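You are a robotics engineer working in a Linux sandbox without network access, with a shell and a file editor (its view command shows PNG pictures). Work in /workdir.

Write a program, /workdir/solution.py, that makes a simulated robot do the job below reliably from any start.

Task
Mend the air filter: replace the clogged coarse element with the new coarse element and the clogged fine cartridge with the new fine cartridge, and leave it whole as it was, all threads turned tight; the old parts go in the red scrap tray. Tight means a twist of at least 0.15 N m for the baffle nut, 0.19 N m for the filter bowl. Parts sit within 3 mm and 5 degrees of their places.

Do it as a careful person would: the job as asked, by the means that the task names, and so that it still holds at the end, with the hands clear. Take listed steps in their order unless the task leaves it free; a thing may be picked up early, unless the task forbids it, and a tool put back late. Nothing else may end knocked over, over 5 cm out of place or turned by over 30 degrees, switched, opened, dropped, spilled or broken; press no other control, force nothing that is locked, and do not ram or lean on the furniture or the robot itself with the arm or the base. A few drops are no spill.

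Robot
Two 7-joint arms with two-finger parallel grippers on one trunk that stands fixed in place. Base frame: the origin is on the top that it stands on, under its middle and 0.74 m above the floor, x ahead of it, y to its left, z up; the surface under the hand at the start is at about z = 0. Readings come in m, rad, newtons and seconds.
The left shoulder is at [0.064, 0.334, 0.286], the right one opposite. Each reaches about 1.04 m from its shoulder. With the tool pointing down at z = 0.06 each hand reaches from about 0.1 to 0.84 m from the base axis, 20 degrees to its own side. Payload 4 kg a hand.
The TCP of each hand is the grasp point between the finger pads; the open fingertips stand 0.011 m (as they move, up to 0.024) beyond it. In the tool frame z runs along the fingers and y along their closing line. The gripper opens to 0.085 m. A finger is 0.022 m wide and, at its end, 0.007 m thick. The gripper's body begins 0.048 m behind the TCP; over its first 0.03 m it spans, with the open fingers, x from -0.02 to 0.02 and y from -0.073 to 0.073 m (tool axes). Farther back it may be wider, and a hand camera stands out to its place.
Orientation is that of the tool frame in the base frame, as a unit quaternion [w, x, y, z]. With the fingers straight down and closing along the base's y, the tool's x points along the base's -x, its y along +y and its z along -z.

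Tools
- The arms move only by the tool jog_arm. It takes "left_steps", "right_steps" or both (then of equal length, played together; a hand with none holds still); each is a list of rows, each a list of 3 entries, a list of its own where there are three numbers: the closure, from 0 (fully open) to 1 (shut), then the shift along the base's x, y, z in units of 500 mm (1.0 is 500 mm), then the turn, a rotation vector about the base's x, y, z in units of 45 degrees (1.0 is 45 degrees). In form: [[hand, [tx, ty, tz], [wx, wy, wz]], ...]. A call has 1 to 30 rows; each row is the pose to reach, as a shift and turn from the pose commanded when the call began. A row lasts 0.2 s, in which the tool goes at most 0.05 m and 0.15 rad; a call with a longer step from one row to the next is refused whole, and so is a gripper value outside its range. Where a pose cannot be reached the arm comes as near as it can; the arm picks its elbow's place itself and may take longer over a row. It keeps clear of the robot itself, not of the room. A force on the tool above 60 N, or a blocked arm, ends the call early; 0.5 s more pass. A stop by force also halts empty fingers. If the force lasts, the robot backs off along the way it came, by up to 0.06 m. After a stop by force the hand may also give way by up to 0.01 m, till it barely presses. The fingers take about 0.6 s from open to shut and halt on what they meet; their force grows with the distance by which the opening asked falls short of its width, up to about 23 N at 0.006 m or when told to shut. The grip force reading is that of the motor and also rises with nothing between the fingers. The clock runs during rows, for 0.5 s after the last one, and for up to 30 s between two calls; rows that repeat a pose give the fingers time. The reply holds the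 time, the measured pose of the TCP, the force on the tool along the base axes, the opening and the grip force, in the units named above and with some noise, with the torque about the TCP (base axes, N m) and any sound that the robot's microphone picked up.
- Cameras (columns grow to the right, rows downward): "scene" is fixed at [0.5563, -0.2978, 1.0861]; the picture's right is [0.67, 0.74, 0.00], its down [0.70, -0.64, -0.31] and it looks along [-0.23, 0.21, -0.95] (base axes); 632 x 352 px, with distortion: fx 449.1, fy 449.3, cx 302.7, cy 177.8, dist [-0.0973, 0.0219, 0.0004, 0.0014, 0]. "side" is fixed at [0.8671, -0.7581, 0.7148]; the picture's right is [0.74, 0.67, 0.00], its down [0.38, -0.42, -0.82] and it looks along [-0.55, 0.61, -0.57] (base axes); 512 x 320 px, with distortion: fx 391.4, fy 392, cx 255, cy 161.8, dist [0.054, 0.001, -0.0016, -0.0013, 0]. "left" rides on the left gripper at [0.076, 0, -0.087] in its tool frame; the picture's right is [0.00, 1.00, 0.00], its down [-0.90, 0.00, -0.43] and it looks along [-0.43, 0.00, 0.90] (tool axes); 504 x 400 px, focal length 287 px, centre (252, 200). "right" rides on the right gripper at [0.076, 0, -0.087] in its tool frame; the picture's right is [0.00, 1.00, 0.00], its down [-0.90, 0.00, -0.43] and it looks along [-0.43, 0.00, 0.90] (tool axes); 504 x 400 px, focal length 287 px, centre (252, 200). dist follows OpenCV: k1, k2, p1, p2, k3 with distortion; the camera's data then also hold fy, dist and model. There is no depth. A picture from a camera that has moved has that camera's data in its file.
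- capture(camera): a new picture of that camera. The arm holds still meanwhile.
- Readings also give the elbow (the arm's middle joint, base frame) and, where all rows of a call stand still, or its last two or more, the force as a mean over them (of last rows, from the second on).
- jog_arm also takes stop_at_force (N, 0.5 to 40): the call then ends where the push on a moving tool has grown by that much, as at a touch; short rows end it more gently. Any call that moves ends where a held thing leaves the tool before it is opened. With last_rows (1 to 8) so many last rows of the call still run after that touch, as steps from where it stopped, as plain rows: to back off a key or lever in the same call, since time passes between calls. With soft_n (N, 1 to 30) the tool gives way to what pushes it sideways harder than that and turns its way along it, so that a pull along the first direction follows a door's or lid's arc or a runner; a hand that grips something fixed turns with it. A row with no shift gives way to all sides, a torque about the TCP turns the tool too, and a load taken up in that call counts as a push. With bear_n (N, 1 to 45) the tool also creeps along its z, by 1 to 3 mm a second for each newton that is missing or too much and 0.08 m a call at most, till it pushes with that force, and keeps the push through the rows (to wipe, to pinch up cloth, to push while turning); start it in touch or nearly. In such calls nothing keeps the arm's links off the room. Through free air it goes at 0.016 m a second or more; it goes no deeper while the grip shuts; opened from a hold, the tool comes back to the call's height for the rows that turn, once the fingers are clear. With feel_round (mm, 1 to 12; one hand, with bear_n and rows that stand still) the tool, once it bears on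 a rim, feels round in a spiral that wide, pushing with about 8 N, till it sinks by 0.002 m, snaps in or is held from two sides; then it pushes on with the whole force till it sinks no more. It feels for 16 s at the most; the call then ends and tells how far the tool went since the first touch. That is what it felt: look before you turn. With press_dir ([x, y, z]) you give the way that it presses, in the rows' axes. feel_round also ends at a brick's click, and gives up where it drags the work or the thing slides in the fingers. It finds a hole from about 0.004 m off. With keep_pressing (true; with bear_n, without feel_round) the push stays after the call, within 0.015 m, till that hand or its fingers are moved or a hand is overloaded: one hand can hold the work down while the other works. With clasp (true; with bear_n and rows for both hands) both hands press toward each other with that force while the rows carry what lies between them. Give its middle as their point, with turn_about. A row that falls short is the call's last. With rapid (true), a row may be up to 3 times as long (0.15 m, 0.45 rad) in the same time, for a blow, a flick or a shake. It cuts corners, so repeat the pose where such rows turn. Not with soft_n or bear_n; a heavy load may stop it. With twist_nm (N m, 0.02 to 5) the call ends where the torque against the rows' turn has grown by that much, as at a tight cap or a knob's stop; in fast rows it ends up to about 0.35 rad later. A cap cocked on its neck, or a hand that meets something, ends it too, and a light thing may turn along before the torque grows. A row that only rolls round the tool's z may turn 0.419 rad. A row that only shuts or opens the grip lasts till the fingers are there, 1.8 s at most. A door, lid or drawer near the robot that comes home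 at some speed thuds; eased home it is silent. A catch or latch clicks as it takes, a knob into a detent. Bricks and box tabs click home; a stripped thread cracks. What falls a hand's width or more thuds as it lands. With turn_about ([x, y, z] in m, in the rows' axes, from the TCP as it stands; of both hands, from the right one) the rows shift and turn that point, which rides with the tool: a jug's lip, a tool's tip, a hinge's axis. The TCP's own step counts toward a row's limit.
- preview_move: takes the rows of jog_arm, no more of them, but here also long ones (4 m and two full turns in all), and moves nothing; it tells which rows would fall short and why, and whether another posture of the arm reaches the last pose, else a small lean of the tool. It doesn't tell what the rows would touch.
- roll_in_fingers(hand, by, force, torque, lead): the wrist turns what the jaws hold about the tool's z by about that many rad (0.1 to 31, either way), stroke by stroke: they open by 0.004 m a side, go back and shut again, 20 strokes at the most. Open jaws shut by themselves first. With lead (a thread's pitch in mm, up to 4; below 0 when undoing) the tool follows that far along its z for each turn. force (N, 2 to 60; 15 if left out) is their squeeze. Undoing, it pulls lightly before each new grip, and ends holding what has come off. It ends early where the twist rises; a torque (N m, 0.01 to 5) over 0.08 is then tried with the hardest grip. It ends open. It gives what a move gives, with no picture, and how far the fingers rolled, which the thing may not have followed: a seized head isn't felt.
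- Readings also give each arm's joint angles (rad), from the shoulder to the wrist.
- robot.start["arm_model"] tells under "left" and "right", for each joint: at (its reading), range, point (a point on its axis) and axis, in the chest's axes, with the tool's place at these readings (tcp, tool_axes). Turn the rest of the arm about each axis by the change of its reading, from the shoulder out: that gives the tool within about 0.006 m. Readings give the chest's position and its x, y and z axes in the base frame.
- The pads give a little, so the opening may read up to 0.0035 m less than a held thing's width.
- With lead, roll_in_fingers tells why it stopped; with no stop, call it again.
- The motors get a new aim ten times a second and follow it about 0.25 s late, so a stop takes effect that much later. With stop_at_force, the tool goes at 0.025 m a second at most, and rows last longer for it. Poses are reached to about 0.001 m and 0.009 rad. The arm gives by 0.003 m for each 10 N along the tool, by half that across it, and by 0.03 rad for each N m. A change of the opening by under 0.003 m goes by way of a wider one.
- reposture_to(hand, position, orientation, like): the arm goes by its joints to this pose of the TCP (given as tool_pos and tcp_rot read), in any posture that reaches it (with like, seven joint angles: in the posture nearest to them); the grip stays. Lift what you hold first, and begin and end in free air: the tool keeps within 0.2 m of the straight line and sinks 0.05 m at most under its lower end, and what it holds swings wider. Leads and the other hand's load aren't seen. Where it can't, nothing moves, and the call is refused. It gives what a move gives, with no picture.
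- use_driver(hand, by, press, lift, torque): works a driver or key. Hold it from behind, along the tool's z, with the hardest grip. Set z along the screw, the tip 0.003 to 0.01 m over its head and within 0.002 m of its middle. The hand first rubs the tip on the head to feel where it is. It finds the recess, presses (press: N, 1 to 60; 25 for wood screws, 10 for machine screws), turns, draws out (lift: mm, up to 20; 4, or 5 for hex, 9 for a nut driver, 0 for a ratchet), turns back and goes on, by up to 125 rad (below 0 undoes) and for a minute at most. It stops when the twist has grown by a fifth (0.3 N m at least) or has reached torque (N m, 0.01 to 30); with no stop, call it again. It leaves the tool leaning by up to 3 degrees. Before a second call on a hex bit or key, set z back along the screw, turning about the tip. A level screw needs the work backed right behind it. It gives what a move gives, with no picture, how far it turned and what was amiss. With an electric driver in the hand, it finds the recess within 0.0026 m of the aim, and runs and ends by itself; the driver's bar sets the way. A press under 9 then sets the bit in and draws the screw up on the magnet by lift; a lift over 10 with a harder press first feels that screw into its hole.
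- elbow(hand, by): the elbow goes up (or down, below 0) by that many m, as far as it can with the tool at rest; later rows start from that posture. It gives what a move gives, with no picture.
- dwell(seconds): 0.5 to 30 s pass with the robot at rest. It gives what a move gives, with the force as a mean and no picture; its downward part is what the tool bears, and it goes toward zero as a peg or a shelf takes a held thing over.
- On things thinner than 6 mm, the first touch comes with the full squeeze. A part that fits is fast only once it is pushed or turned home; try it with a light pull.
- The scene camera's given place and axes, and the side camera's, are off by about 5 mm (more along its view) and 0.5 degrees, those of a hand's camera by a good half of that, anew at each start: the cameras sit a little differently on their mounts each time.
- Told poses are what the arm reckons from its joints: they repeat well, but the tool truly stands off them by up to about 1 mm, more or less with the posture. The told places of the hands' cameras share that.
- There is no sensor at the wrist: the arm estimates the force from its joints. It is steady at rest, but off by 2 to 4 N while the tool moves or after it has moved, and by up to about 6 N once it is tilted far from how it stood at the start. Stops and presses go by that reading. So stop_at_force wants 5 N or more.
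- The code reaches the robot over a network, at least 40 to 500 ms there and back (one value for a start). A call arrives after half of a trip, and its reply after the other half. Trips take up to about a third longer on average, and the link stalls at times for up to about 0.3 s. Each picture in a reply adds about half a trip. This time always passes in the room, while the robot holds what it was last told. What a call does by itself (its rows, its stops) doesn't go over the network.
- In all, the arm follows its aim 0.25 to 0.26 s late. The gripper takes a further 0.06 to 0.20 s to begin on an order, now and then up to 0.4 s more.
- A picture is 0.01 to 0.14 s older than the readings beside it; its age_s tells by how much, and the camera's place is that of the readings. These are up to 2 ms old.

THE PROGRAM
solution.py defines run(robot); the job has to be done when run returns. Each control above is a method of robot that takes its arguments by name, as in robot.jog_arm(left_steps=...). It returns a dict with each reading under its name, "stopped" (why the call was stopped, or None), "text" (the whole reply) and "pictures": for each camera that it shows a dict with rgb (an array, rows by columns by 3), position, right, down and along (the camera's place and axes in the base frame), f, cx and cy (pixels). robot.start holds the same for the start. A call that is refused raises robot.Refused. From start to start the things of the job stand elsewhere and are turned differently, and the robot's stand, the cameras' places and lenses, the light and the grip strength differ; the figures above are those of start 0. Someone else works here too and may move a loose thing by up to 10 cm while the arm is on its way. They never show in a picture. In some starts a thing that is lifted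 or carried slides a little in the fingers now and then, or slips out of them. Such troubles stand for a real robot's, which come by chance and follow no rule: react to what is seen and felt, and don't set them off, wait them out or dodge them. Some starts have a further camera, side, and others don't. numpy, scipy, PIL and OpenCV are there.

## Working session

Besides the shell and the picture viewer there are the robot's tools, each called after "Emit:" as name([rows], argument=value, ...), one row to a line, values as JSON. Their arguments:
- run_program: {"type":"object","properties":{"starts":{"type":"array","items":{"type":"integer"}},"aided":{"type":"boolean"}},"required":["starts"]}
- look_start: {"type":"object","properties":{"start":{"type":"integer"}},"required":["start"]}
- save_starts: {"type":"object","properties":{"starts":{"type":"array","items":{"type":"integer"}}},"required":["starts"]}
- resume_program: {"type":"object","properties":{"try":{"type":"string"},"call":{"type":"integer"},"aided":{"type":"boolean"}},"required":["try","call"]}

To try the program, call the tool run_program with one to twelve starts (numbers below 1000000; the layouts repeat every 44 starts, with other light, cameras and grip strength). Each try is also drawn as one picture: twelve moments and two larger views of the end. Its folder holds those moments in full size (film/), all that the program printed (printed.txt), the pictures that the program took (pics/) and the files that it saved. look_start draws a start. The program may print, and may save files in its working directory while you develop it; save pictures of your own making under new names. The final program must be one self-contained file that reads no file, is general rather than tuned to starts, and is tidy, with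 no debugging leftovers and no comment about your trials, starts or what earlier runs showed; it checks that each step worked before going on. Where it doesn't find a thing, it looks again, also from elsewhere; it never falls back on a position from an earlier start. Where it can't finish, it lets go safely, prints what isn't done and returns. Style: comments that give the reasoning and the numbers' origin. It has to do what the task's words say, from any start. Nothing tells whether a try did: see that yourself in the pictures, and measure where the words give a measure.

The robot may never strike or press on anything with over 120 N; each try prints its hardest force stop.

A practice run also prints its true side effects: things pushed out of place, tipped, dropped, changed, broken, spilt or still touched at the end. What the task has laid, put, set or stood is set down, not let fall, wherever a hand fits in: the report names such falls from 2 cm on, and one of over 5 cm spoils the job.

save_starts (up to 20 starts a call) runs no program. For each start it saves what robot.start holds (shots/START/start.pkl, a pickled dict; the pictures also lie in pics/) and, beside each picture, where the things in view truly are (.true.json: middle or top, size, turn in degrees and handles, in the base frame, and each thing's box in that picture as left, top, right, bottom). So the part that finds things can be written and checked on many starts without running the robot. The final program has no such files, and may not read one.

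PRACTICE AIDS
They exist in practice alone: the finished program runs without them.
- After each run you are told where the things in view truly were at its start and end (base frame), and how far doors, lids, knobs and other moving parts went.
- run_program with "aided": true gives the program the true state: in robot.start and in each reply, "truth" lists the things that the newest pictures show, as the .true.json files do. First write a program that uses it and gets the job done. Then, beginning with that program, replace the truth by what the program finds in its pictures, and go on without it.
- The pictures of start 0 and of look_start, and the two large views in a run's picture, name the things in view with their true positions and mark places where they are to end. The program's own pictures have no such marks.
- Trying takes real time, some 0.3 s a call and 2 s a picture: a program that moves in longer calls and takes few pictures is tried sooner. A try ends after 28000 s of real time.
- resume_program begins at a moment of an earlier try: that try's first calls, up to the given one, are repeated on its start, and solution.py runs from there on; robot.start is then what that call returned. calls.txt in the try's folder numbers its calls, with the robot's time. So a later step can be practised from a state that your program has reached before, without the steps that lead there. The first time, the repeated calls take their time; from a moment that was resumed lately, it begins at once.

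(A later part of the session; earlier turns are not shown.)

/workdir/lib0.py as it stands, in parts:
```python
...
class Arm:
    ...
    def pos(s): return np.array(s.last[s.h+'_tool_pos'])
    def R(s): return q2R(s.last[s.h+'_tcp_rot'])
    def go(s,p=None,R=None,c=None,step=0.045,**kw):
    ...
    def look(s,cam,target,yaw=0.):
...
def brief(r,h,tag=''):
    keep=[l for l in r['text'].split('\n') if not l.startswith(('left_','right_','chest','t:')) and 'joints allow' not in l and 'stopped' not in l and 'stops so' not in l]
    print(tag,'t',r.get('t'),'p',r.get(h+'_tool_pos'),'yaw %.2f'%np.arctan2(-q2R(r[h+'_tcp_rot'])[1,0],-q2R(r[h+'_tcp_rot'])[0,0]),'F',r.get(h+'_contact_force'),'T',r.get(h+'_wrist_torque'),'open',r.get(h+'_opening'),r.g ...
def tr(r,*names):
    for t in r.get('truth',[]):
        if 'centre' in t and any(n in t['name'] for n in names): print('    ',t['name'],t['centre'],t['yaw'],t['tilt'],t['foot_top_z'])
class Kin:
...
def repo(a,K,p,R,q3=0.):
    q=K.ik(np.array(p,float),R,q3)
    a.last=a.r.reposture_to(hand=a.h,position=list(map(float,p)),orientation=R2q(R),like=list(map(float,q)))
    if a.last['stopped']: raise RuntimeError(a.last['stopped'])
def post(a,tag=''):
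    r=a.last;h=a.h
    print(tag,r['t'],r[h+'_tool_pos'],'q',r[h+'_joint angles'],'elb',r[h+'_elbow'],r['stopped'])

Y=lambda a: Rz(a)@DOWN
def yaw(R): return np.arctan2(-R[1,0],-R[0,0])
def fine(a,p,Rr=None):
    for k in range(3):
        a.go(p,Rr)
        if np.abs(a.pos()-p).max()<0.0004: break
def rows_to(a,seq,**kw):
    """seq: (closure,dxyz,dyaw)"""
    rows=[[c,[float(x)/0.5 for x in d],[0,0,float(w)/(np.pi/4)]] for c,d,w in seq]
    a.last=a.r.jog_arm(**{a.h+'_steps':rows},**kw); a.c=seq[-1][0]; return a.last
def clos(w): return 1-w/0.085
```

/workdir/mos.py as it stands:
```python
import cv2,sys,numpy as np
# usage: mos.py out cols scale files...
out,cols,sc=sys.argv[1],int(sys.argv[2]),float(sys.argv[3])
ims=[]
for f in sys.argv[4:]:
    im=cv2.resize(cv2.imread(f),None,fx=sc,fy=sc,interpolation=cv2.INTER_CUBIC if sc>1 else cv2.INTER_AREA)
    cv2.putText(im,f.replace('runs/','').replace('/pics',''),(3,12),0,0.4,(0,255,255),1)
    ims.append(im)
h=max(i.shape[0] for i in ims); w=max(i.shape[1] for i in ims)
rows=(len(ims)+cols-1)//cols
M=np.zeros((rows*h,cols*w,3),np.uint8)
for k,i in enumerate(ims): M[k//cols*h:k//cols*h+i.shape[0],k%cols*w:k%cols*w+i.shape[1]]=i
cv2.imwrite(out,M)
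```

Emit:
resume_program(try="009_start0", call=180, aided=true)

```text
start 0: the program crashed; ended at 375 s after 10 calls; force stops 1, the hardest at 60 N; side effects: fl baffle is still touched; picture: runs/010_start0/film.png
truly, at the start (base frame, m): new coarse element middle [0.127, 0.036, 0.017], turned 44.0 degrees; new fine cartridge middle [0.232, -0.195, 0.028], turned -66.0 degrees; baffle nut middle [0.318, -0.1, 0.102], turned 0.0 degrees; filter bowl middle [0.318, -0.1, 0.109], turned 0.0 degrees; filter bowl middle [0.422, -0.1, 0.109], turned 0.0 degrees; clogged coarse element middle [0.318, -0.1, 0.079], turned 0.0 degrees; clogged fine cartridge middle [0.422, -0.1, 0.09], turned 0.0 degrees; red scrap tray top [0.63, -0.095, 0.004], turned 0.0 degrees; filter leaflet middle [0.405, 0.147, 0.133], turned -6.0 degrees; red scrap tray middle [0.63, -0.095, 0.018], turned 0.0 degrees
truly, at the end (base frame, m): new coarse element middle [0.127, 0.036, 0.017], turned 44.0 degrees; new fine cartridge middle [0.232, -0.195, 0.028], turned -66.0 degrees; baffle nut middle [0.41, -0.219, 0.016], turned -76.0 degrees; filter bowl middle [0.34, -0.3, 0.047], turned 3.0 degrees; filter bowl middle [0.48, -0.299, 0.047], turned 1.0 degrees; clogged coarse element middle [0.318, -0.1, 0.079], turned 0.0 degrees; clogged fine cartridge middle [0.422, -0.1, 0.09], turned 0.0 degrees; red scrap tray top [0.63, -0.095, 0.004], turned 0.0 degrees; red scrap tray middle [0.63, -0.095, 0.018], turned 0.0 degrees; filter leaflet middle [0.405, 0.147, 0.133], turned -6.0 degrees
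model True ["right joints allow a turn about the tool's z of", 'chest position', 'chest axes', 'truth', 'pictures', 'arm_model']
0 358.2 0.1161 0.0
1 366.1 0.1175 0.0031000000000000055
     baffle nut [0.318, -0.1, 0.112] 40.0 0 [0.105, 0.118]
Traceback (most recent call last):
  File "solution.py", line 108, in run
    putdown((0.41,-0.22),0.014,'nut')
    ~~~~~~~^^^^^^^^^^^^^^^^^^^^^^^^^^
  File "solution.py", line 105, in putdown
    R.go([*R.pos()[:2],0.16]); cap(); R.go([*xy,0.16],Y(np.pi)); R.go([*xy,z+0.006]); brief(R.last,h)
                                                                 ~~~~^^^^^^^^^^^^^^^
  File "solution.py", line 25, in go
    if 'stop_at_force' not in kw: raise RuntimeError(s.last['stopped'])
                                  ^^^^^^^^^^^^^^^^^^^^^^^^^^^^^^^^^^^^^
RuntimeError: stopped in row 4 (right hand): the force on the tool passed its limit at 60 N (the readings are from after the stop); the commanded pose is now the measured one
```

```bash
cd /workdir; cut -c1-200 $(ls -d runs/* | tail -1)/printed.txt | head -30
```

```text
model True ["right joints allow a turn about the tool's z of", 'chest position', 'chest axes', 'truth', 'pictures', 'arm_model']
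0 358.2 0.1161 0.0
1 366.1 0.1175 0.0031000000000000055
     baffle nut [0.318, -0.1, 0.112] 40.0 0 [0.105, 0.118]
Traceback (most recent call last):
  File "solution.py", line 108, in run
    putdown((0.41,-0.22),0.014,'nut')
    ~~~~~~~^^^^^^^^^^^^^^^^^^^^^^^^^^
  File "solution.py", line 105, in putdown
    R.go([*R.pos()[:2],0.16]); cap(); R.go([*xy,0.16],Y(np.pi)); R.go([*xy,z+0.006]); brief(R.last,h)
                                                                 ~~~~^^^^^^^^^^^^^^^
  File "solution.py", line 25, in go
    if 'stop_at_force' not in kw: raise RuntimeError(s.last['stopped'])
                                  ^^^^^^^^^^^^^^^^^^^^^^^^^^^^^^^^^^^^^
RuntimeError: stopped in row 4 (right hand): the force on the tool passed its limit at 60 N (the readings are from after the stop); the commanded pose is now the measured one
```

```bash
cd /workdir; tail -12 runs/010_start0/calls.txt | tr '\n' ';'; cat lib0.py > solution.py; cat >> solution.py <<'E'
def run(robot):
    L=Arm(robot,'left'); R=Arm(robot,'right'); h='right'
    cap=lambda: robot.capture(camera='right')
    R.go(R.pos()+[0,0,0.006],c=clos(0.042))
    def undo(name,lead,w,S=2.4,n=6):
        for k in range(24):
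            dz=lead*1e-3*S/2/np.pi
            r=rows_to(R,[(1,[0,0,0],0)]); 
            r=rows_to(R,[(1,[0,0,dz*(i+1)/n],S*(i+1)/n) for i in range(n)]); 
            if r['stopped']: raise RuntimeError
            z=R.pos()[2]
            r=rows_to(R,[(1,[0,0,0.003],0)]); print(k,r['t'],z,R.pos()[2]-z)
            if R.pos()[2]-z>0.0015 : break
            rows_to(R,[(1,[0,0,-0.003],0),(clos(w+0.008),[0,0,-0.003],0)]+[(clos(w+0.008),[0,0,-0.003],-S*(i+1)/n) for i in range(n)])
        tr(cap(),name)
    fine(R,np.array([0.318,-0.1,0.1275]))
    def putdown(xy,z,name):
        R.go([*R.pos()[:2],0.16]); cap(); R.go([*xy,0.16],Y(np.pi)); R.go([*xy,z+0.008]); brief(R.last,h)
        R.go([*xy,z-0.01],stop_at_force=6); brief(R.last,h,'touch'); R.go(c=0.4); R.go([*xy,0.16]); tr(cap(),name)
    undo('nut',1,0.031)
    putdown((0.41,-0.22),0.026,'nut')
    R.go([0.318,-0.1,0.15]); cap()
    fine(R,[0.318,-0.1,0.102],Y(np.pi)); cap()
    R.go(c=1); brief(R.last,h); cap()
    R.go([0.318,-0.1,0.16],step=0.02); brief(R.last,h); tr(cap(),'coarse')
    R.go([0.6,-0.1,0.16]); R.go([0.6,-0.1,0.055]); R.go([0.6,-0.1,0.03],stop_at_force=6); brief(R.last,h,'touch'); R.go(c=0.4); R.go([0.6,-0.1,0.16]); tr(cap(),'coarse')
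    R.go([0.422,-0.1,0.16]); cap()
    fine(R,[0.422,-0.1,0.112],Y(np.pi)); cap()
    R.go(c=1); brief(R.last,h); cap()
    for k in range(8):
        r=rows_to(R,[(1,[0,0,0.003],0)]*2); brief(r,h,'pull')
        if r['stopped']: break
    tr(cap(),'fine')
E
```

```text
179 350.8 s jog_arm;180 353.8 s jog_arm;181 357.0 s jog_arm;182 358.2 s jog_arm;183 361.5 s jog_arm;184 364.9 s jog_arm;185 366.1 s jog_arm;186 366.6 s capture;187 368.0 s jog_arm;188 368.6 s capture;189 372.4 s jog_arm;190 374.6 s jog_arm;
```

Emit:
resume_program(try="009_start0", call=180, aided=true)

```text
start 0: the program ran to its end; ended at 432 s after 52 calls; force stops 0; side effects: fl fine old is still touched; picture: runs/011_start0/film.png
truly, at the start (base frame, m): new coarse element middle [0.127, 0.036, 0.017], turned 44.0 degrees; new fine cartridge middle [0.232, -0.195, 0.028], turned -66.0 degrees; baffle nut middle [0.318, -0.1, 0.102], turned 0.0 degrees; filter bowl middle [0.318, -0.1, 0.109], turned 0.0 degrees; filter bowl middle [0.422, -0.1, 0.109], turned 0.0 degrees; clogged coarse element middle [0.318, -0.1, 0.079], turned 0.0 degrees; clogged fine cartridge middle [0.422, -0.1, 0.09], turned 0.0 degrees; red scrap tray top [0.63, -0.095, 0.004], turned 0.0 degrees; filter leaflet middle [0.405, 0.147, 0.133], turned -6.0 degrees; red scrap tray middle [0.63, -0.095, 0.018], turned 0.0 degrees
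truly, at the end (base frame, m): new coarse element middle [0.127, 0.036, 0.017], turned 44.0 degrees; new fine cartridge middle [0.232, -0.195, 0.028], turned -66.0 degrees; baffle nut middle [0.41, -0.22, 0.007], turned -63.0 degrees; filter bowl middle [0.34, -0.3, 0.047], turned 3.0 degrees; filter bowl middle [0.48, -0.299, 0.047], turned 1.0 degrees; clogged coarse element middle [0.6, -0.099, 0.021], turned 0.0 degrees; clogged fine cartridge middle [0.422, -0.1, 0.113], turned 0.0 degrees; red scrap tray top [0.63, -0.095, 0.004], turned 0.0 degrees; red scrap tray middle [0.63, -0.095, 0.018], turned 0.0 degrees; filter leaflet middle [0.405, 0.147, 0.133], turned -6.0 degrees
74
1 372.1 0.1286 0.0022000000000000075
     baffle nut [0.318, -0.1, 0.111] 40.0 0 [0.104, 0.118]
 t 380.2 p [0.4087, -0.2188, 0.0346] yaw -3.14 F [1.0, 0.8, 0.0] T [0.08, 0.27, 0.12] open 0.0307 22.6 j7 -1.353 stop  []
touch t 382.1 p [0.4102, -0.2204, 0.0263] yaw -3.14 F [0.5, 1.0, 2.0] T [-0.05, 0.05, 0.07] open 0.0307 23.2 j7 -1.361 stop stopped in row 1 (right hand): the force on the tool changed by as much as was asked; the  []
     baffle nut [0.41, -0.22, 0.007] -63.0 0 [0.0, 0.013]
 t 395.6 p [0.3181, -0.0996, 0.1021] yaw -3.14 F [-0.8, 1.2, 0.2] T [-0.08, -0.12, 0.02] open 0.0259 23.0 j7 -1.581 stop  []
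 t 398.1 p [0.3172, -0.1001, 0.1605] yaw -3.14 F [-0.5, 0.2, 0.4] T [0.22, -0.06, -0.02] open 0.0259 23.4 j7 -1.459 stop  []
     new coarse element [0.127, 0.036, 0.017] 44.0 0 [0.0, 0.034]
     clogged coarse element [0.317, -0.1, 0.137] 0.0 1 [0.12, 0.154]
touch t 405.0 p [0.5996, -0.1, 0.0437] yaw -3.14 F [0.3, -0.4, 1.6] T [0.36, 0.22, 0.09] open 0.0259 22.9 j7 -0.981 stop stopped in row 1 (right hand): the force on the tool changed by as much as was asked; the  []
     new coarse element [0.127, 0.036, 0.017] 44.0 0 [0.0, 0.034]
     clogged coarse element [0.6, -0.099, 0.021] 0.0 0 [0.004, 0.038]
 t 418.5 p [0.4221, -0.1004, 0.1124] yaw -3.14 F [0.7, 1.4, -0.7] T [-0.07, 0.2, 0.02] open 0.028 22.9 j7 -1.312 stop  []
pull t 420.7 p [0.4218, -0.1006, 0.1145] yaw -3.14 F [0.7, 0.8, -0.1] T [-0.1, 0.12, -0.16] open 0.028 22.5 j7 -1.316 stop  []
pull t 422.1 p [0.4223, -0.0997, 0.1179] yaw -3.14 F [1.1, -0.1, -0.2] T [0.08, 0.26, -0.13] open 0.028 23.0 j7 -1.311 stop  []
pull t 423.6 p [0.4224, -0.0998, 0.121] yaw -3.14 F [0.4, 0.0, -0.3] T [0.15, 0.17, 0.05] open 0.028 22.6 j7 -1.307 stop  []
pull t 425.1 p [0.4224, -0.0996, 0.1242] yaw -3.14 F [-0.6, 0.2, -0.3] T [0.01, 0.06, -0.06] open 0.028 22.9 j7 -1.302 stop  []
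pull t 426.4 p [0.4219, -0.1, 0.1269] yaw -3.14 F [-0.3, -0.3, -0.2] T [0.06, 0.0, -0.14] open 0.028 22.9 j7 -1.299 stop  []
pull t 427.9 p [0.4218, -0.1, 0.1297] yaw -3.14 F [0.3, 0.8, 0.0] T [-0.01, 0.14, -0.15] open 0.028 22.4 j7 -1.293 stop  []
pull t 429.3 p [0.4216, -0.1001, 0.1328] yaw -3.14 F [0.4, 0.1, 0.9] T [0.17, 0.14, -0.24] open 0.028 23.0 j7 -1.29 stop  []
pull t 430.7 p [0.4224, -0.1007, 0.136] yaw -3.14 F [0.9, 0.4, 0.0] T [0.23, 0.28, -0.03] open 0.028 22.4 j7 -1.283 stop  []
     new fine cartridge [0.232, -0.195, 0.028] -66.0 0 [0.0, 0.055]
     clogged fine cartridge [0.422, -0.1, 0.113] 0.0 0 [0.086, 0.141]
```

```bash
cd /workdir; tail -1 runs/011_start0/calls.txt; cat lib0.py > solution.py; cat >> solution.py <<'E'
def run(robot):
    R=Arm(robot,'right'); h='right'; R.c=1; K=Kin(robot.start,h)
    cap=lambda: robot.capture(camera='right')
    R.go([0.422,-0.1,0.19]);R.go([0.66,-0.1,0.19]); R.go([0.66,-0.1,0.065]); R.go([0.66,-0.1,0.03],stop_at_force=6); brief(R.last,h,'touch'); R.go(c=0.3); R.go([0.66,-0.1,0.19])
    repo(R,K,[0.37,-0.1,0.15],Y(np.pi/2)); cap()
    R.go([0.37,-0.06,0.13]); cap()
    R.look(np.array([0.37,-0.21,0.15]),[0.37,-0.1,0.085],np.pi/2); cap()
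    R.go([0.37,-0.1,0.2],Y(np.pi/2))
    # new cartridge
    R.go([0.232,-0.195,0.2]); post(R); cap()
    repo(R,K,[0.232,-0.195,0.2],Y(np.pi/2))
    r=robot.preview_move(right_steps=[[0,[0,0,-0.03*k/.5],[0,0,0]] for k in range(1,6)]); print(r['text'])
    R.go([0.232,-0.195,0.10]); cap(); post(R)
    fine(R,[0.232,-0.195,0.050],Y(np.pi/2)); post(R); R.go(c=1); brief(R.last,h); cap()
    R.go([0.232,-0.195,0.2]); repo(R,K,[0.422,-0.1,0.2],Y(np.pi/2)); cap()
    fine(R,[0.422,-0.1,0.145],Y(np.pi/2)); tr(cap(),'fine')
E
```

```text
232 431.3 s capture
```

Emit:
resume_program(try="011_start0", call=232, aided=true)

```text
start 0: the program ran to its end; ended at 486 s after 31 calls; force stops 0; side effects: fl fine is still touched; picture: runs/012_start0/film.png
truly, at the start (base frame, m): new coarse element middle [0.127, 0.036, 0.017], turned 44.0 degrees; new fine cartridge middle [0.232, -0.195, 0.028], turned -66.0 degrees; baffle nut middle [0.318, -0.1, 0.102], turned 0.0 degrees; filter bowl middle [0.318, -0.1, 0.109], turned 0.0 degrees; filter bowl middle [0.422, -0.1, 0.109], turned 0.0 degrees; clogged coarse element middle [0.318, -0.1, 0.079], turned 0.0 degrees; clogged fine cartridge middle [0.422, -0.1, 0.09], turned 0.0 degrees; red scrap tray top [0.63, -0.095, 0.004], turned 0.0 degrees; filter leaflet middle [0.405, 0.147, 0.133], turned -6.0 degrees; red scrap tray middle [0.63, -0.095, 0.018], turned 0.0 degrees
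truly, at the end (base frame, m): new coarse element middle [0.127, 0.036, 0.017], turned 44.0 degrees; new fine cartridge middle [0.422, -0.101, 0.116], turned -65.0 degrees; baffle nut middle [0.41, -0.22, 0.007], turned -63.0 degrees; filter bowl middle [0.34, -0.3, 0.047], turned 3.0 degrees; filter bowl middle [0.48, -0.299, 0.047], turned 1.0 degrees; clogged coarse element middle [0.6, -0.099, 0.021], turned 0.0 degrees; clogged fine cartridge middle [0.66, -0.099, 0.032], turned 0.0 degrees; red scrap tray top [0.63, -0.095, 0.004], turned 0.0 degrees; filter leaflet middle [0.405, 0.147, 0.133], turned -6.0 degrees; red scrap tray middle [0.63, -0.095, 0.018], turned 0.0 degrees
touch t 439.2 p [0.6602, -0.0992, 0.0539] yaw -3.14 F [0.2, 0.5, 0.0] T [0.18, 0.0, 0.06] open 0.028 22.1 j7 -0.806 stop stopped in row 1 (right hand): the force on the tool changed by as much as was asked; the  []
 459.2 [0.2328, -0.1945, 0.2005] q [0.576, -0.066, -0.07, 2.307, -0.014, 0.894, -2.21] elb [0.0391, -0.3499, 0.7062] None
right hand would fall short: row 5 (row 5: joint 4 at its end (1 is at the shoulder); short by 0.007 m and 0.0 rad; no clear posture reaches the last pose from here; it does with the tool turned by [-0.192, -0.192, 0.0] rad about the base axes)
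 464.4 [0.2314, -0.1948, 0.1016] q [0.604, 0.213, -0.068, 2.503, 0.037, 0.424, -2.278] elb [0.1361, -0.284, 0.6971] None
 471.1 [0.2345, -0.1935, 0.0555] q [0.251, 0.463, -0.518, 2.531, 0.805, 0.304, -3.081] elb [0.24, -0.29, 0.6639] None
 t 473.3 p [0.2346, -0.1936, 0.0556] yaw 1.57 F [-1.0, 0.1, 0.6] T [0.31, -0.21, 0.05] open 0.0275 23.3 j7 -3.075 stop  []
     new fine cartridge [0.422, -0.101, 0.116] -65.0 1 [0.089, 0.144]
     clogged fine cartridge [0.66, -0.099, 0.032] 0.0 0 [0.004, 0.059]
```

```bash
cd /workdir; d=$(ls -d runs/* | tail -1); tail -1 $d/calls.txt; f=($(ls $d/pics/*right.png)); echo ${#f[@]}; python3 mos.py v/a.png 3 1.3 ${f[@]: -8:3} ${f[@]: -4:1} ${f[@]: -2:2}
```

```text
263 485.7 s capture
9
```

View /workdir/v/a.png

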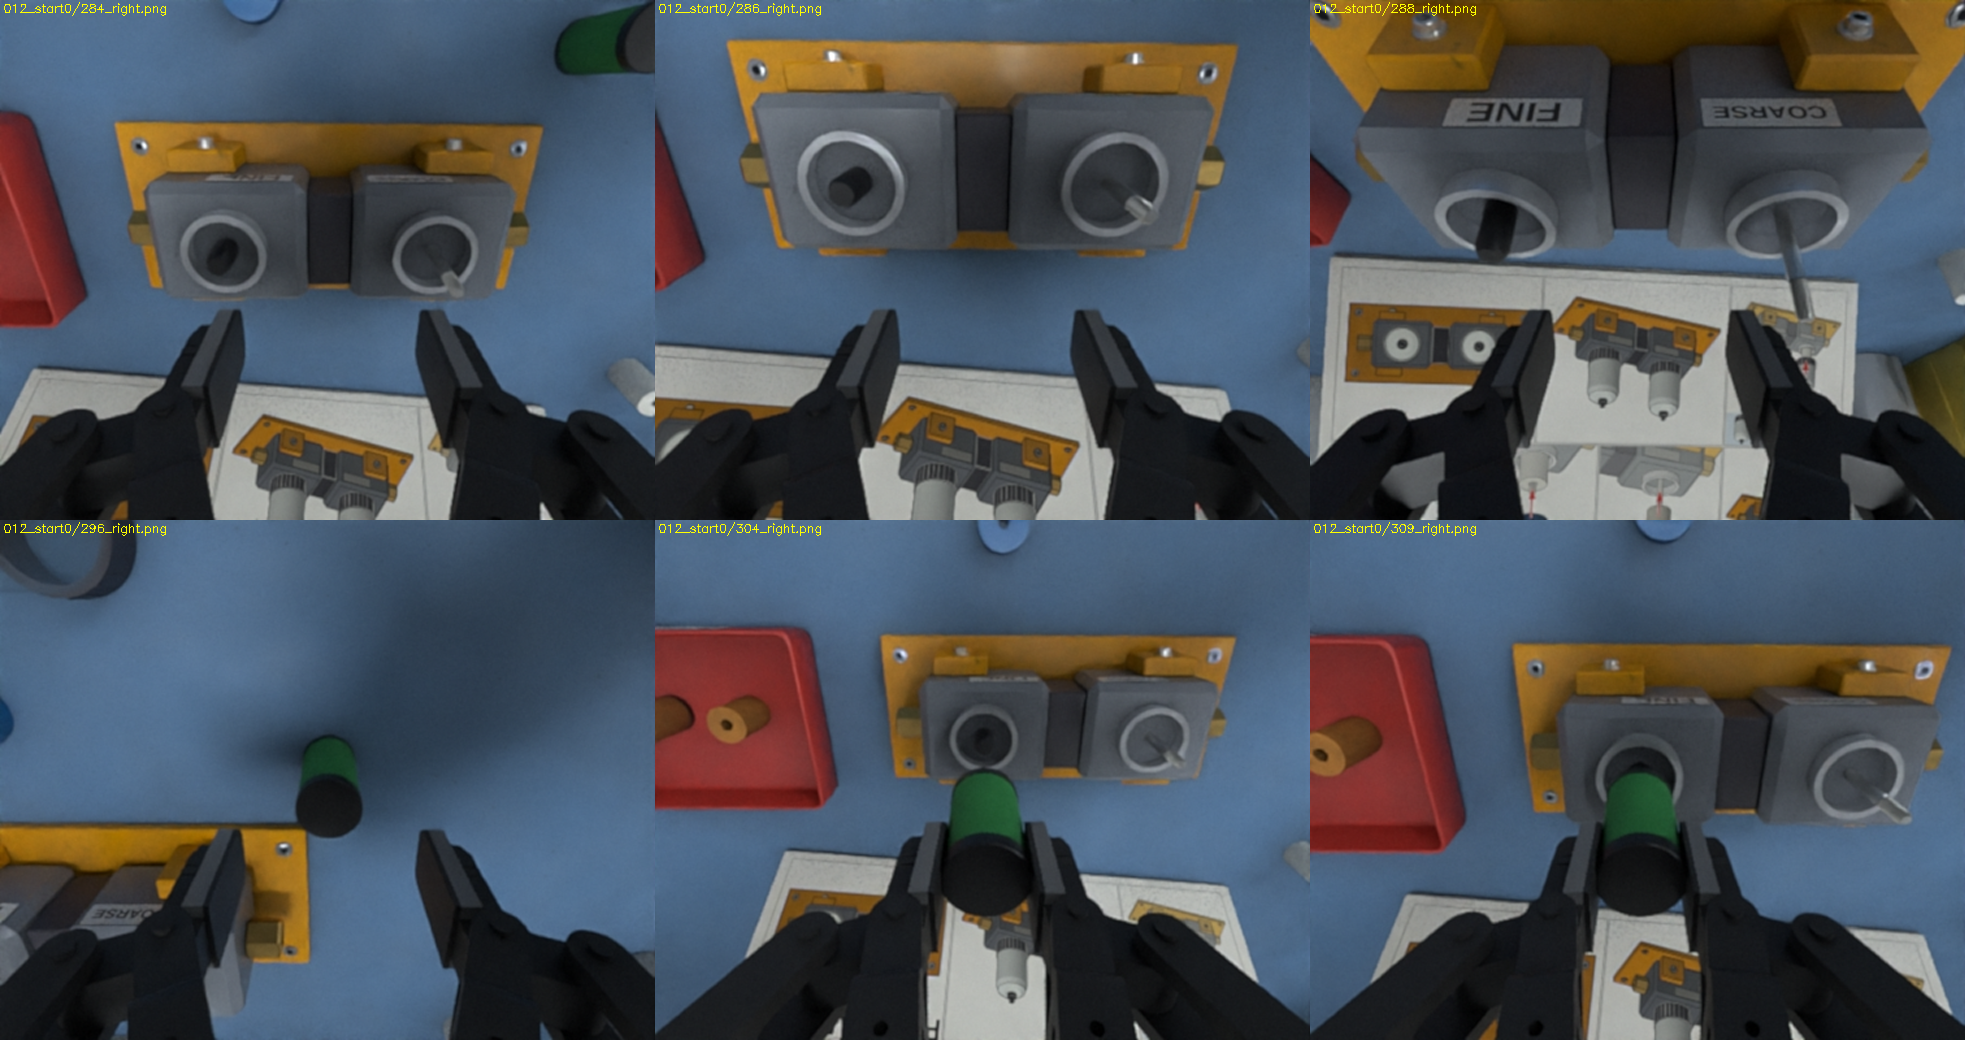

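```bash
cd /workdir; cat lib0.py > solution.py; cat >> solution.py <<'E'
def run(robot):
    R=Arm(robot,'right'); h='right'; R.c=1; K=Kin(robot.start,h)
    cap=lambda: robot.capture(camera='right')
    def b(tag):
        r=R.last; print(tag,r[h+'_tool_pos'],r[h+'_contact_force'],r[h+'_opening'],(r['stopped'] or '')[30:60],[l for l in r['text'].split('\n') if 'sound' in l or 'click' in l or 'heard' in l])
    for dx in (0.004,0.003,0.002,0.001):
        fine(R,[0.422+dx,-0.099,0.145],Y(np.pi/2))
        R.go([0.422+dx,-0.099,0.11],stop_at_force=8); b('dx %g'%dx); tr(cap(),'new fine')
        if R.pos()[2]<0.128: break
    for f in (10,20):
        r=rows_to(R,[(1,[0,0,0],0)]*8,bear_n=f); b('bear %d'%f); tr(cap(),'new fine')
    r=rows_to(R,[(1,[0,0,0],0)]*2); b('rest')
    for k in range(3):
        r=rows_to(R,[(1,[0,0,0.0015],0)]*2); b('pull')
    r=rows_to(R,[(1,[0,0,0],0)]*12,bear_n=15); b('bear'); 
    R.go(c=0.4); R.go([0.422,-0.1,0.2]); tr(cap(),'new fine')
    repo(R,K,[0.127,0.036,0.2],Y(2.2)); post(R)
    r=robot.preview_move(right_steps=[[0,[0,0,-0.032*k/.5],[0,0,0]] for k in range(1,6)]); print(r['text'])
    R.go([0.127,0.036,0.10]); cap(); fine(R,[0.127,0.036,0.040]); R.go(c=1); b('grip'); R.go([0.127,0.036,0.2])
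    repo(R,K,[0.318,-0.1,0.2],Y(np.pi/2))
    for dx in (0.004,0.003,0.002,0.001):
        fine(R,[0.318+dx,-0.1,0.155],Y(np.pi/2))
        R.go([0.318+dx,-0.1,0.095],stop_at_force=8); b('dx %g'%dx); tr(cap(),'new coarse')
        if R.pos()[2]<0.128: break
    R.go(c=0.4); R.go([0.318,-0.1,0.16]); tr(cap(),'new coarse')
    R.go([0.41,-0.22,0.16],Y(2.5)); R.go([0.41,-0.22,0.08]); cap(); fine(R,[0.41,-0.22,0.0265]); R.go(c=1); b('grip'); R.go([0.41,-0.22,0.16]); R.go([0.318,-0.1,0.16],Y(4.9)); tr(cap(),'nut')
E
```

```text
(no output)
```

Emit:
resume_program(try="012_start0", call=263, aided=true)

```text
start 0: the program ran to its end; ended at 584 s after 63 calls; force stops 0; side effects: fl baffle is still touched; picture: runs/013_start0/film.png
truly, at the start (base frame, m): new coarse element middle [0.127, 0.036, 0.017], turned 44.0 degrees; new fine cartridge middle [0.232, -0.195, 0.028], turned -66.0 degrees; baffle nut middle [0.318, -0.1, 0.102], turned 0.0 degrees; filter bowl middle [0.318, -0.1, 0.109], turned 0.0 degrees; filter bowl middle [0.422, -0.1, 0.109], turned 0.0 degrees; clogged coarse element middle [0.318, -0.1, 0.079], turned 0.0 degrees; clogged fine cartridge middle [0.422, -0.1, 0.09], turned 0.0 degrees; red scrap tray top [0.63, -0.095, 0.004], turned 0.0 degrees; filter leaflet middle [0.405, 0.147, 0.133], turned -6.0 degrees; red scrap tray middle [0.63, -0.095, 0.018], turned 0.0 degrees
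truly, at the end (base frame, m): new coarse element middle [0.319, -0.101, 0.079], turned 9.0 degrees; new fine cartridge middle [0.423, -0.1, 0.09], turned -65.0 degrees; baffle nut middle [0.318, -0.1, 0.14], turned 75.0 degrees; filter bowl middle [0.34, -0.3, 0.047], turned 3.0 degrees; filter bowl middle [0.48, -0.299, 0.047], turned 1.0 degrees; clogged coarse element middle [0.6, -0.099, 0.021], turned 0.0 degrees; clogged fine cartridge middle [0.66, -0.099, 0.032], turned 0.0 degrees; red scrap tray top [0.63, -0.095, 0.004], turned 0.0 degrees; filter leaflet middle [0.405, 0.147, 0.133], turned -6.0 degrees; red scrap tray middle [0.63, -0.095, 0.018], turned 0.0 degrees
dx 0.004 [0.4255, -0.0995, 0.1381] [0.4, -0.1, 0.6] 0.0275  the force on the tool changed []
     new fine cartridge [0.425, -0.101, 0.111] -65.0 0 [0.083, 0.138]
dx 0.003 [0.4247, -0.0989, 0.1383] [-0.3, 0.0, 0.3] 0.0275  the force on the tool changed []
     new fine cartridge [0.425, -0.1, 0.111] -65.0 1 [0.083, 0.138]
dx 0.002 [0.4229, -0.0986, 0.1175] [0.1, 0.3, 0.0] 0.0275  the force on the tool changed []
     new fine cartridge [0.423, -0.1, 0.09] -65.0 0 [0.062, 0.117]
bear 10 [0.4229, -0.0985, 0.1174] [-3.9, -0.5, 10.2] 0.0275  []
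     new fine cartridge [0.423, -0.1, 0.09] -65.0 0 [0.062, 0.117]
bear 20 [0.4229, -0.0984, 0.1174] [-6.5, -1.9, 20.6] 0.0275  []
     new fine cartridge [0.423, -0.1, 0.09] -65.0 0 [0.062, 0.117]
rest [0.4229, -0.0984, 0.1174] [-6.7, -1.8, 20.5] 0.0275  []
pull [0.4229, -0.0984, 0.1174] [-5.5, -1.4, 16.3] 0.0275  []
pull [0.4229, -0.0984, 0.1174] [-4.9, -0.9, 14.3] 0.0275  []
pull [0.4229, -0.0984, 0.1174] [-4.2, -0.2, 10.2] 0.0275  []
bear [0.4229, -0.0984, 0.1174] [-5.3, -1.0, 14.1] 0.0275  []
     new fine cartridge [0.423, -0.1, 0.09] -65.0 0 [0.062, 0.117]
 527.1 [0.1266, 0.0358, 0.2002] q [1.374, 0.278, -0.023, 1.908, 0.012, 0.956, -2.347] elb [0.088, -0.218, 0.6911] None
every row is in reach
grip [0.1277, 0.0366, 0.04] [-0.5, 0.1, -0.4] 0.0256  []
dx 0.004 [0.3223, -0.0997, 0.1458] [-0.2, -0.1, -0.1] 0.0256  the force on the tool changed []
     new coarse element [0.322, -0.1, 0.123] 9.0 0 [0.106, 0.14]
dx 0.003 [0.321, -0.1002, 0.1455] [0.5, -0.4, 1.7] 0.0256  the force on the tool changed []
     new coarse element [0.321, -0.101, 0.123] 9.0 0 [0.106, 0.14]
dx 0.002 [0.3193, -0.1003, 0.1316] [-1.3, 0.9, 1.0] 0.0256  the force on the tool changed []
     new coarse element [0.319, -0.101, 0.109] 9.0 0 [0.092, 0.126]
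dx 0.001 [0.3185, -0.1001, 0.1018] [-0.8, -0.2, 0.5] 0.0256  the force on the tool changed []
     new coarse element [0.319, -0.101, 0.079] 9.0 0 [0.062, 0.096]
     new coarse element [0.319, -0.101, 0.079] 9.0 0 [0.062, 0.096]
grip [0.4097, -0.2203, 0.0265] [0.3, 1.1, 1.5] 0.0307  []
     baffle nut [0.318, -0.1, 0.14] 75.0 0 [0.134, 0.147]
```

```bash
cd /workdir; d=$(ls -d runs/* | tail -1); tail -1 $d/calls.txt; head -12 $d/printed.txt
```

```text
326 584.0 s capture
dx 0.004 [0.4255, -0.0995, 0.1381] [0.4, -0.1, 0.6] 0.0275  the force on the tool changed []
     new fine cartridge [0.425, -0.101, 0.111] -65.0 0 [0.083, 0.138]
dx 0.003 [0.4247, -0.0989, 0.1383] [-0.3, 0.0, 0.3] 0.0275  the force on the tool changed []
     new fine cartridge [0.425, -0.1, 0.111] -65.0 1 [0.083, 0.138]
dx 0.002 [0.4229, -0.0986, 0.1175] [0.1, 0.3, 0.0] 0.0275  the force on the tool changed []
     new fine cartridge [0.423, -0.1, 0.09] -65.0 0 [0.062, 0.117]
bear 10 [0.4229, -0.0985, 0.1174] [-3.9, -0.5, 10.2] 0.0275  []
     new fine cartridge [0.423, -0.1, 0.09] -65.0 0 [0.062, 0.117]
bear 20 [0.4229, -0.0984, 0.1174] [-6.5, -1.9, 20.6] 0.0275  []
     new fine cartridge [0.423, -0.1, 0.09] -65.0 0 [0.062, 0.117]
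rest [0.4229, -0.0984, 0.1174] [-6.7, -1.8, 20.5] 0.0275  []
pull [0.4229, -0.0984, 0.1174] [-5.5, -1.4, 16.3] 0.0275  []
```

```bash
cd /workdir; cat lib0.py > solution.py; cat >> solution.py <<'E'
def run(robot):
    R=Arm(robot,'right'); h='right'; R.c=1; K=Kin(robot.start,h)
    cap=lambda: robot.capture(camera='right')
    def b(tag):
        r=R.last; print(tag,r['t'],r[h+'_tool_pos'],'%.2f'%yaw(R.R()),r[h+'_contact_force'],r[h+'_wrist_torque'][2],r[h+'_opening'],(r['stopped'] or '')[30:70],[l for l in r['text'].split('\n') if 'sound' in l or 'click' in l or 'heard' in l])
    for dx in (0.004,0.003,0.002,0.001,0):
        fine(R,[0.318+dx,-0.1,0.139],Y(4.9))
        R.go([0.318+dx,-0.1,0.12],stop_at_force=6); b('dx %g'%dx); tr(cap(),'nut')
    S=2.4;n=6;w=0.031
    r=rows_to(R,[(1,[0,0,-0.001],0)]); b('press')
    for k in range(20):
        dz=1e-3*S/2/np.pi
        r=rows_to(R,[(1,[0,0,-dz*(i+1)/n],-S*(i+1)/n) for i in range(n)],twist_nm=0.1); b('turn%d'%k)
        if k<3:
            z=R.pos()[2]
            r=rows_to(R,[(1,[0,0,0.004],0)]); print(' pull',R.pos()[2]-z)
            r=rows_to(R,[(1,[0,0,-0.004],0)])
            tr(cap(),'nut')
        elif r['stopped']: break
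        d=(4.9-yaw(R.R()))%(2*np.pi)
        rows_to(R,[(clos(w+0.008),[0,0,0],0)]+[(clos(w+0.008),[0,0,0],d*(i+1)/7) for i in range(7)]+[(1,[0,0,0],d)])
    tr(cap(),'nut')
E
```

```text
(no output)
```

Emit:
resume_program(try="013_start0", call=326, aided=true)

```text
start 0: the program ran to its end; ended at 650 s after 42 calls; force stops 0; side effects: fl baffle is still touched; picture: runs/014_start0/film.png
truly, at the start (base frame, m): new coarse element middle [0.127, 0.036, 0.017], turned 44.0 degrees; new fine cartridge middle [0.232, -0.195, 0.028], turned -66.0 degrees; baffle nut middle [0.318, -0.1, 0.102], turned 0.0 degrees; filter bowl middle [0.318, -0.1, 0.109], turned 0.0 degrees; filter bowl middle [0.422, -0.1, 0.109], turned 0.0 degrees; clogged coarse element middle [0.318, -0.1, 0.079], turned 0.0 degrees; clogged fine cartridge middle [0.422, -0.1, 0.09], turned 0.0 degrees; red scrap tray top [0.63, -0.095, 0.004], turned 0.0 degrees; filter leaflet middle [0.405, 0.147, 0.133], turned -6.0 degrees; red scrap tray middle [0.63, -0.095, 0.018], turned 0.0 degrees
truly, at the end (base frame, m): new coarse element middle [0.319, -0.101, 0.079], turned 9.0 degrees; new fine cartridge middle [0.423, -0.1, 0.09], turned -65.0 degrees; baffle nut middle [0.318, -0.1, 0.108], turned -8.0 degrees; filter bowl middle [0.34, -0.3, 0.047], turned 3.0 degrees; filter bowl middle [0.48, -0.299, 0.047], turned 1.0 degrees; clogged coarse element middle [0.6, -0.099, 0.021], turned 0.0 degrees; clogged fine cartridge middle [0.66, -0.099, 0.032], turned 0.0 degrees; red scrap tray top [0.63, -0.095, 0.004], turned 0.0 degrees; filter leaflet middle [0.405, 0.147, 0.133], turned -6.0 degrees; red scrap tray middle [0.63, -0.095, 0.018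], turned 0.0 degrees
dx 0.004 588.5 [0.3221, -0.1005, 0.1324] -1.39 [0.5, -0.1, 1.0] 0.25 0.0307  the force on the tool changed by as muc []
     baffle nut [0.322, -0.1, 0.112] 75.0 1 [0.106, 0.119]
dx 0.003 594.8 [0.3204, -0.0997, 0.1322] -1.38 [-0.3, 0.5, 1.0] -0.02 0.0307  the force on the tool changed by as muc []
     baffle nut [0.321, -0.099, 0.113] 75.0 0 [0.106, 0.119]
dx 0.002 601.1 [0.3202, -0.0997, 0.1321] -1.38 [0.4, 1.4, 0.3] 0.09 0.0307  the force on the tool changed by as muc []
     baffle nut [0.32, -0.099, 0.112] 75.0 1 [0.106, 0.119]
dx 0.001 607.5 [0.3186, -0.1003, 0.1315] -1.38 [-0.3, -1.1, -0.6] 0.02 0.0307  the force on the tool changed by as muc []
     baffle nut [0.319, -0.099, 0.112] 75.0 0 [0.106, 0.119]
dx 0 613.8 [0.3182, -0.0989, 0.132] -1.38 [-0.6, -0.4, 0.6] 0.04 0.0307  the force on the tool changed by as muc []
     baffle nut [0.318, -0.098, 0.112] 75.0 1 [0.106, 0.119]
press 615.8 [0.3176, -0.1003, 0.1308] -1.38 [-0.4, -0.6, 1.3] 0.13 0.0307  []
turn0 618.6 [0.3176, -0.0995, 0.1315] 2.49 [0.1, -0.6, 3.2] 0.06 0.0307  []
 pull 0.003500000000000003
     baffle nut [0.317, -0.1, 0.111] -62.0 1 [0.104, 0.117]
turn1 628.5 [0.3186, -0.1007, 0.1305] 2.50 [0.3, -2.7, 0.6] 0.0 0.0301  []
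 pull 0.0
     baffle nut [0.318, -0.1, 0.108] 160.0 0 [0.102, 0.115]
turn2 638.6 [0.3184, -0.1001, 0.13] -2.71 [0.8, -1.0, -1.2] 0.08 0.0307  the torque grew by the amount asked; th []
 pull 0.0
     baffle nut [0.318, -0.1, 0.108] 83.0 0 [0.101, 0.114]
turn3 648.7 [0.3183, -0.1001, 0.1301] -2.99 [-1.6, 0.2, -0.6] 0.08 0.0301  the torque grew by the amount asked; th []
     baffle nut [0.318, -0.1, 0.108] -8.0 0 [0.101, 0.114]
```

```bash
cd /workdir; d=$(ls -d runs/* | tail -1); tail -1 $d/calls.txt; head -24 $d/printed.txt
```

```text
368 649.2 s capture
dx 0.004 588.5 [0.3221, -0.1005, 0.1324] -1.39 [0.5, -0.1, 1.0] 0.25 0.0307  the force on the tool changed by as muc []
     baffle nut [0.322, -0.1, 0.112] 75.0 1 [0.106, 0.119]
dx 0.003 594.8 [0.3204, -0.0997, 0.1322] -1.38 [-0.3, 0.5, 1.0] -0.02 0.0307  the force on the tool changed by as muc []
     baffle nut [0.321, -0.099, 0.113] 75.0 0 [0.106, 0.119]
dx 0.002 601.1 [0.3202, -0.0997, 0.1321] -1.38 [0.4, 1.4, 0.3] 0.09 0.0307  the force on the tool changed by as muc []
     baffle nut [0.32, -0.099, 0.112] 75.0 1 [0.106, 0.119]
dx 0.001 607.5 [0.3186, -0.1003, 0.1315] -1.38 [-0.3, -1.1, -0.6] 0.02 0.0307  the force on the tool changed by as muc []
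     baffle nut [0.319, -0.099, 0.112] 75.0 0 [0.106, 0.119]
dx 0 613.8 [0.3182, -0.0989, 0.132] -1.38 [-0.6, -0.4, 0.6] 0.04 0.0307  the force on the tool changed by as muc []
     baffle nut [0.318, -0.098, 0.112] 75.0 1 [0.106, 0.119]
press 615.8 [0.3176, -0.1003, 0.1308] -1.38 [-0.4, -0.6, 1.3] 0.13 0.0307  []
turn0 618.6 [0.3176, -0.0995, 0.1315] 2.49 [0.1, -0.6, 3.2] 0.06 0.0307  []
 pull 0.003500000000000003
     baffle nut [0.317, -0.1, 0.111] -62.0 1 [0.104, 0.117]
turn1 628.5 [0.3186, -0.1007, 0.1305] 2.50 [0.3, -2.7, 0.6] 0.0 0.0301  []
 pull 0.0
     baffle nut [0.318, -0.1, 0.108] 160.0 0 [0.102, 0.115]
turn2 638.6 [0.3184, -0.1001, 0.13] -2.71 [0.8, -1.0, -1.2] 0.08 0.0307  the torque grew by the amount asked; th []
 pull 0.0
     baffle nut [0.318, -0.1, 0.108] 83.0 0 [0.101, 0.114]
turn3 648.7 [0.3183, -0.1001, 0.1301] -2.99 [-1.6, 0.2, -0.6] 0.08 0.0301  the torque grew by the amount asked; th []
     baffle nut [0.318, -0.1, 0.108] -8.0 0 [0.101, 0.114]
```

```bash
cd /workdir; cat lib0.py > solution.py; cat >> solution.py <<'E'
def run(robot):
    R=Arm(robot,'right'); h='right'; R.c=1; K=Kin(robot.start,h)
    cap=lambda: robot.capture(camera='right')
    def b(tag):
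        r=R.last; print(tag,r['t'],r[h+'_tool_pos'],'%.2f'%yaw(R.R()),r[h+'_contact_force'],r[h+'_wrist_torque'][2],r[h+'_opening'],(r['stopped'] or '')[30:70],[l for l in r['text'].split('\n') if 'sound' in l or 'crack' in l or 'heard' in l])
    S=2.4;n=6;w=0.031
    def back():
        d=(4.9-yaw(R.R())+0.3)%(2*np.pi)-0.3
        rows_to(R,[(clos(w+0.008),[0,0,0],0)]+[(clos(w+0.008),[0,0,0],d*(i+1)/7) for i in range(7)]+[(1,[0,0,0],d)])
    for k in range(12):
        back()
        dz=1e-3*S/2/np.pi
        r=rows_to(R,[(1,[0,0,-dz*(i+1)/n],-S*(i+1)/n) for i in range(n)],twist_nm=0.25); b('turn%d'%k)
        if r['stopped']: break
    tr(cap(),'nut')
    back()
E
```

```text
(no output)
```

Emit:
resume_program(try="014_start0", call=368, aided=true)

```text
start 0: the program ran to its end; ended at 739 s after 26 calls; force stops 0; side effects: fl baffle is still touched; picture: runs/015_start0/film.png
truly, at the start (base frame, m): new coarse element middle [0.127, 0.036, 0.017], turned 44.0 degrees; new fine cartridge middle [0.232, -0.195, 0.028], turned -66.0 degrees; baffle nut middle [0.318, -0.1, 0.102], turned 0.0 degrees; filter bowl middle [0.318, -0.1, 0.109], turned 0.0 degrees; filter bowl middle [0.422, -0.1, 0.109], turned 0.0 degrees; clogged coarse element middle [0.318, -0.1, 0.079], turned 0.0 degrees; clogged fine cartridge middle [0.422, -0.1, 0.09], turned 0.0 degrees; red scrap tray top [0.63, -0.095, 0.004], turned 0.0 degrees; filter leaflet middle [0.405, 0.147, 0.133], turned -6.0 degrees; red scrap tray middle [0.63, -0.095, 0.018], turned 0.0 degrees
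truly, at the end (base frame, m): new coarse element middle [0.319, -0.101, 0.079], turned 9.0 degrees; new fine cartridge middle [0.423, -0.1, 0.09], turned -65.0 degrees; baffle nut middle [0.318, -0.1, 0.103], turned 146.0 degrees; filter bowl middle [0.34, -0.3, 0.047], turned 3.0 degrees; filter bowl middle [0.48, -0.299, 0.047], turned 1.0 degrees; clogged coarse element middle [0.6, -0.099, 0.021], turned 0.0 degrees; clogged fine cartridge middle [0.66, -0.099, 0.032], turned 0.0 degrees; red scrap tray top [0.63, -0.095, 0.004], turned 0.0 degrees; filter leaflet middle [0.405, 0.147, 0.133], turned -6.0 degrees; red scrap tray middle [0.63, -0.095, 0.018], turned 0.0 degrees
turn0 656.2 [0.3183, -0.1005, 0.1298] 2.50 [0.3, -3.0, -0.2] 0.02 0.0301  []
turn1 663.0 [0.3179, -0.1002, 0.1296] 2.50 [-1.9, -4.1, -0.7] 0.15 0.0307  []
turn2 670.3 [0.3177, -0.1001, 0.1296] 2.51 [-4.8, 0.3, 3.3] 0.1 0.0307  []
turn3 677.5 [0.3179, -0.1002, 0.1292] 2.50 [-1.6, -1.1, 1.7] 0.0 0.0304  []
turn4 685.0 [0.3178, -0.1001, 0.1284] 2.50 [-0.4, -2.1, -0.9] 0.19 0.0307  []
turn5 692.3 [0.3183, -0.1005, 0.1282] 2.50 [-2.5, -1.1, 1.6] -0.08 0.0301  []
turn6 699.2 [0.318, -0.1002, 0.1275] 2.50 [-2.1, -2.2, 1.5] -0.05 0.0307  []
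turn7 706.2 [0.3182, -0.1004, 0.1273] 2.51 [-1.5, -0.6, 3.0] 0.06 0.0301  []
turn8 713.2 [0.3178, -0.1001, 0.1266] 2.49 [-0.1, -4.8, 1.1] -0.01 0.0307  []
turn9 719.9 [0.318, -0.1003, 0.1268] 2.50 [-1.1, -2.3, 0.3] 0.19 0.0304  []
turn10 726.6 [0.3177, -0.1001, 0.1261] 2.50 [-1.6, -2.8, -0.6] 0.03 0.0304  []
turn11 733.5 [0.3175, -0.1, 0.1259] 2.51 [-2.8, 0.7, 2.0] 0.15 0.0307  []
     baffle nut [0.318, -0.1, 0.103] 146.0 0 [0.097, 0.11]
```

```bash
cd /workdir; d=$(ls -d runs/* | tail -1); tail -1 $d/calls.txt
```

```text
394 738.8 s jog_arm
```

```bash
cd /workdir; cat lib0.py > solution.py; cat >> solution.py <<'E'
def run(robot):
    R=Arm(robot,'right'); h='right'; R.c=1; K=Kin(robot.start,h)
    cap=lambda: robot.capture(camera='right')
    def b(tag):
        r=R.last; print(tag,'%.2f'%yaw(R.R()),r[h+'_contact_force'],r[h+'_wrist_torque'][2],r[h+'_opening'],(r['stopped'] or '')[30:70],[l for l in r['text'].split('\n') if 'sound' in l or 'crack' in l or 'heard' in l],end=' ')
    S=2.4;n=6;w=0.031
    def back():
        d=(4.9-yaw(R.R())+0.3)%(2*np.pi)-0.3
        rows_to(R,[(clos(w+0.008),[0,0,0],0)]+[(clos(w+0.008),[0,0,0],d*(i+1)/7) for i in range(7)]+[(1,[0,0,0],d)])
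    rows_to(R,[(1,[0,0,0],-0.3*(i+1)) for i in range(4)]); back()
    for k in range(22):
        r=rows_to(R,[(1,[0,0,0],-0.15)]*4); b('s%d'%k)
        r=cap(); print([(t['yaw'],t['centre'][2]) for t in r['truth'] if 'nut' in t['name']])
E
```

```text
(no output)
```

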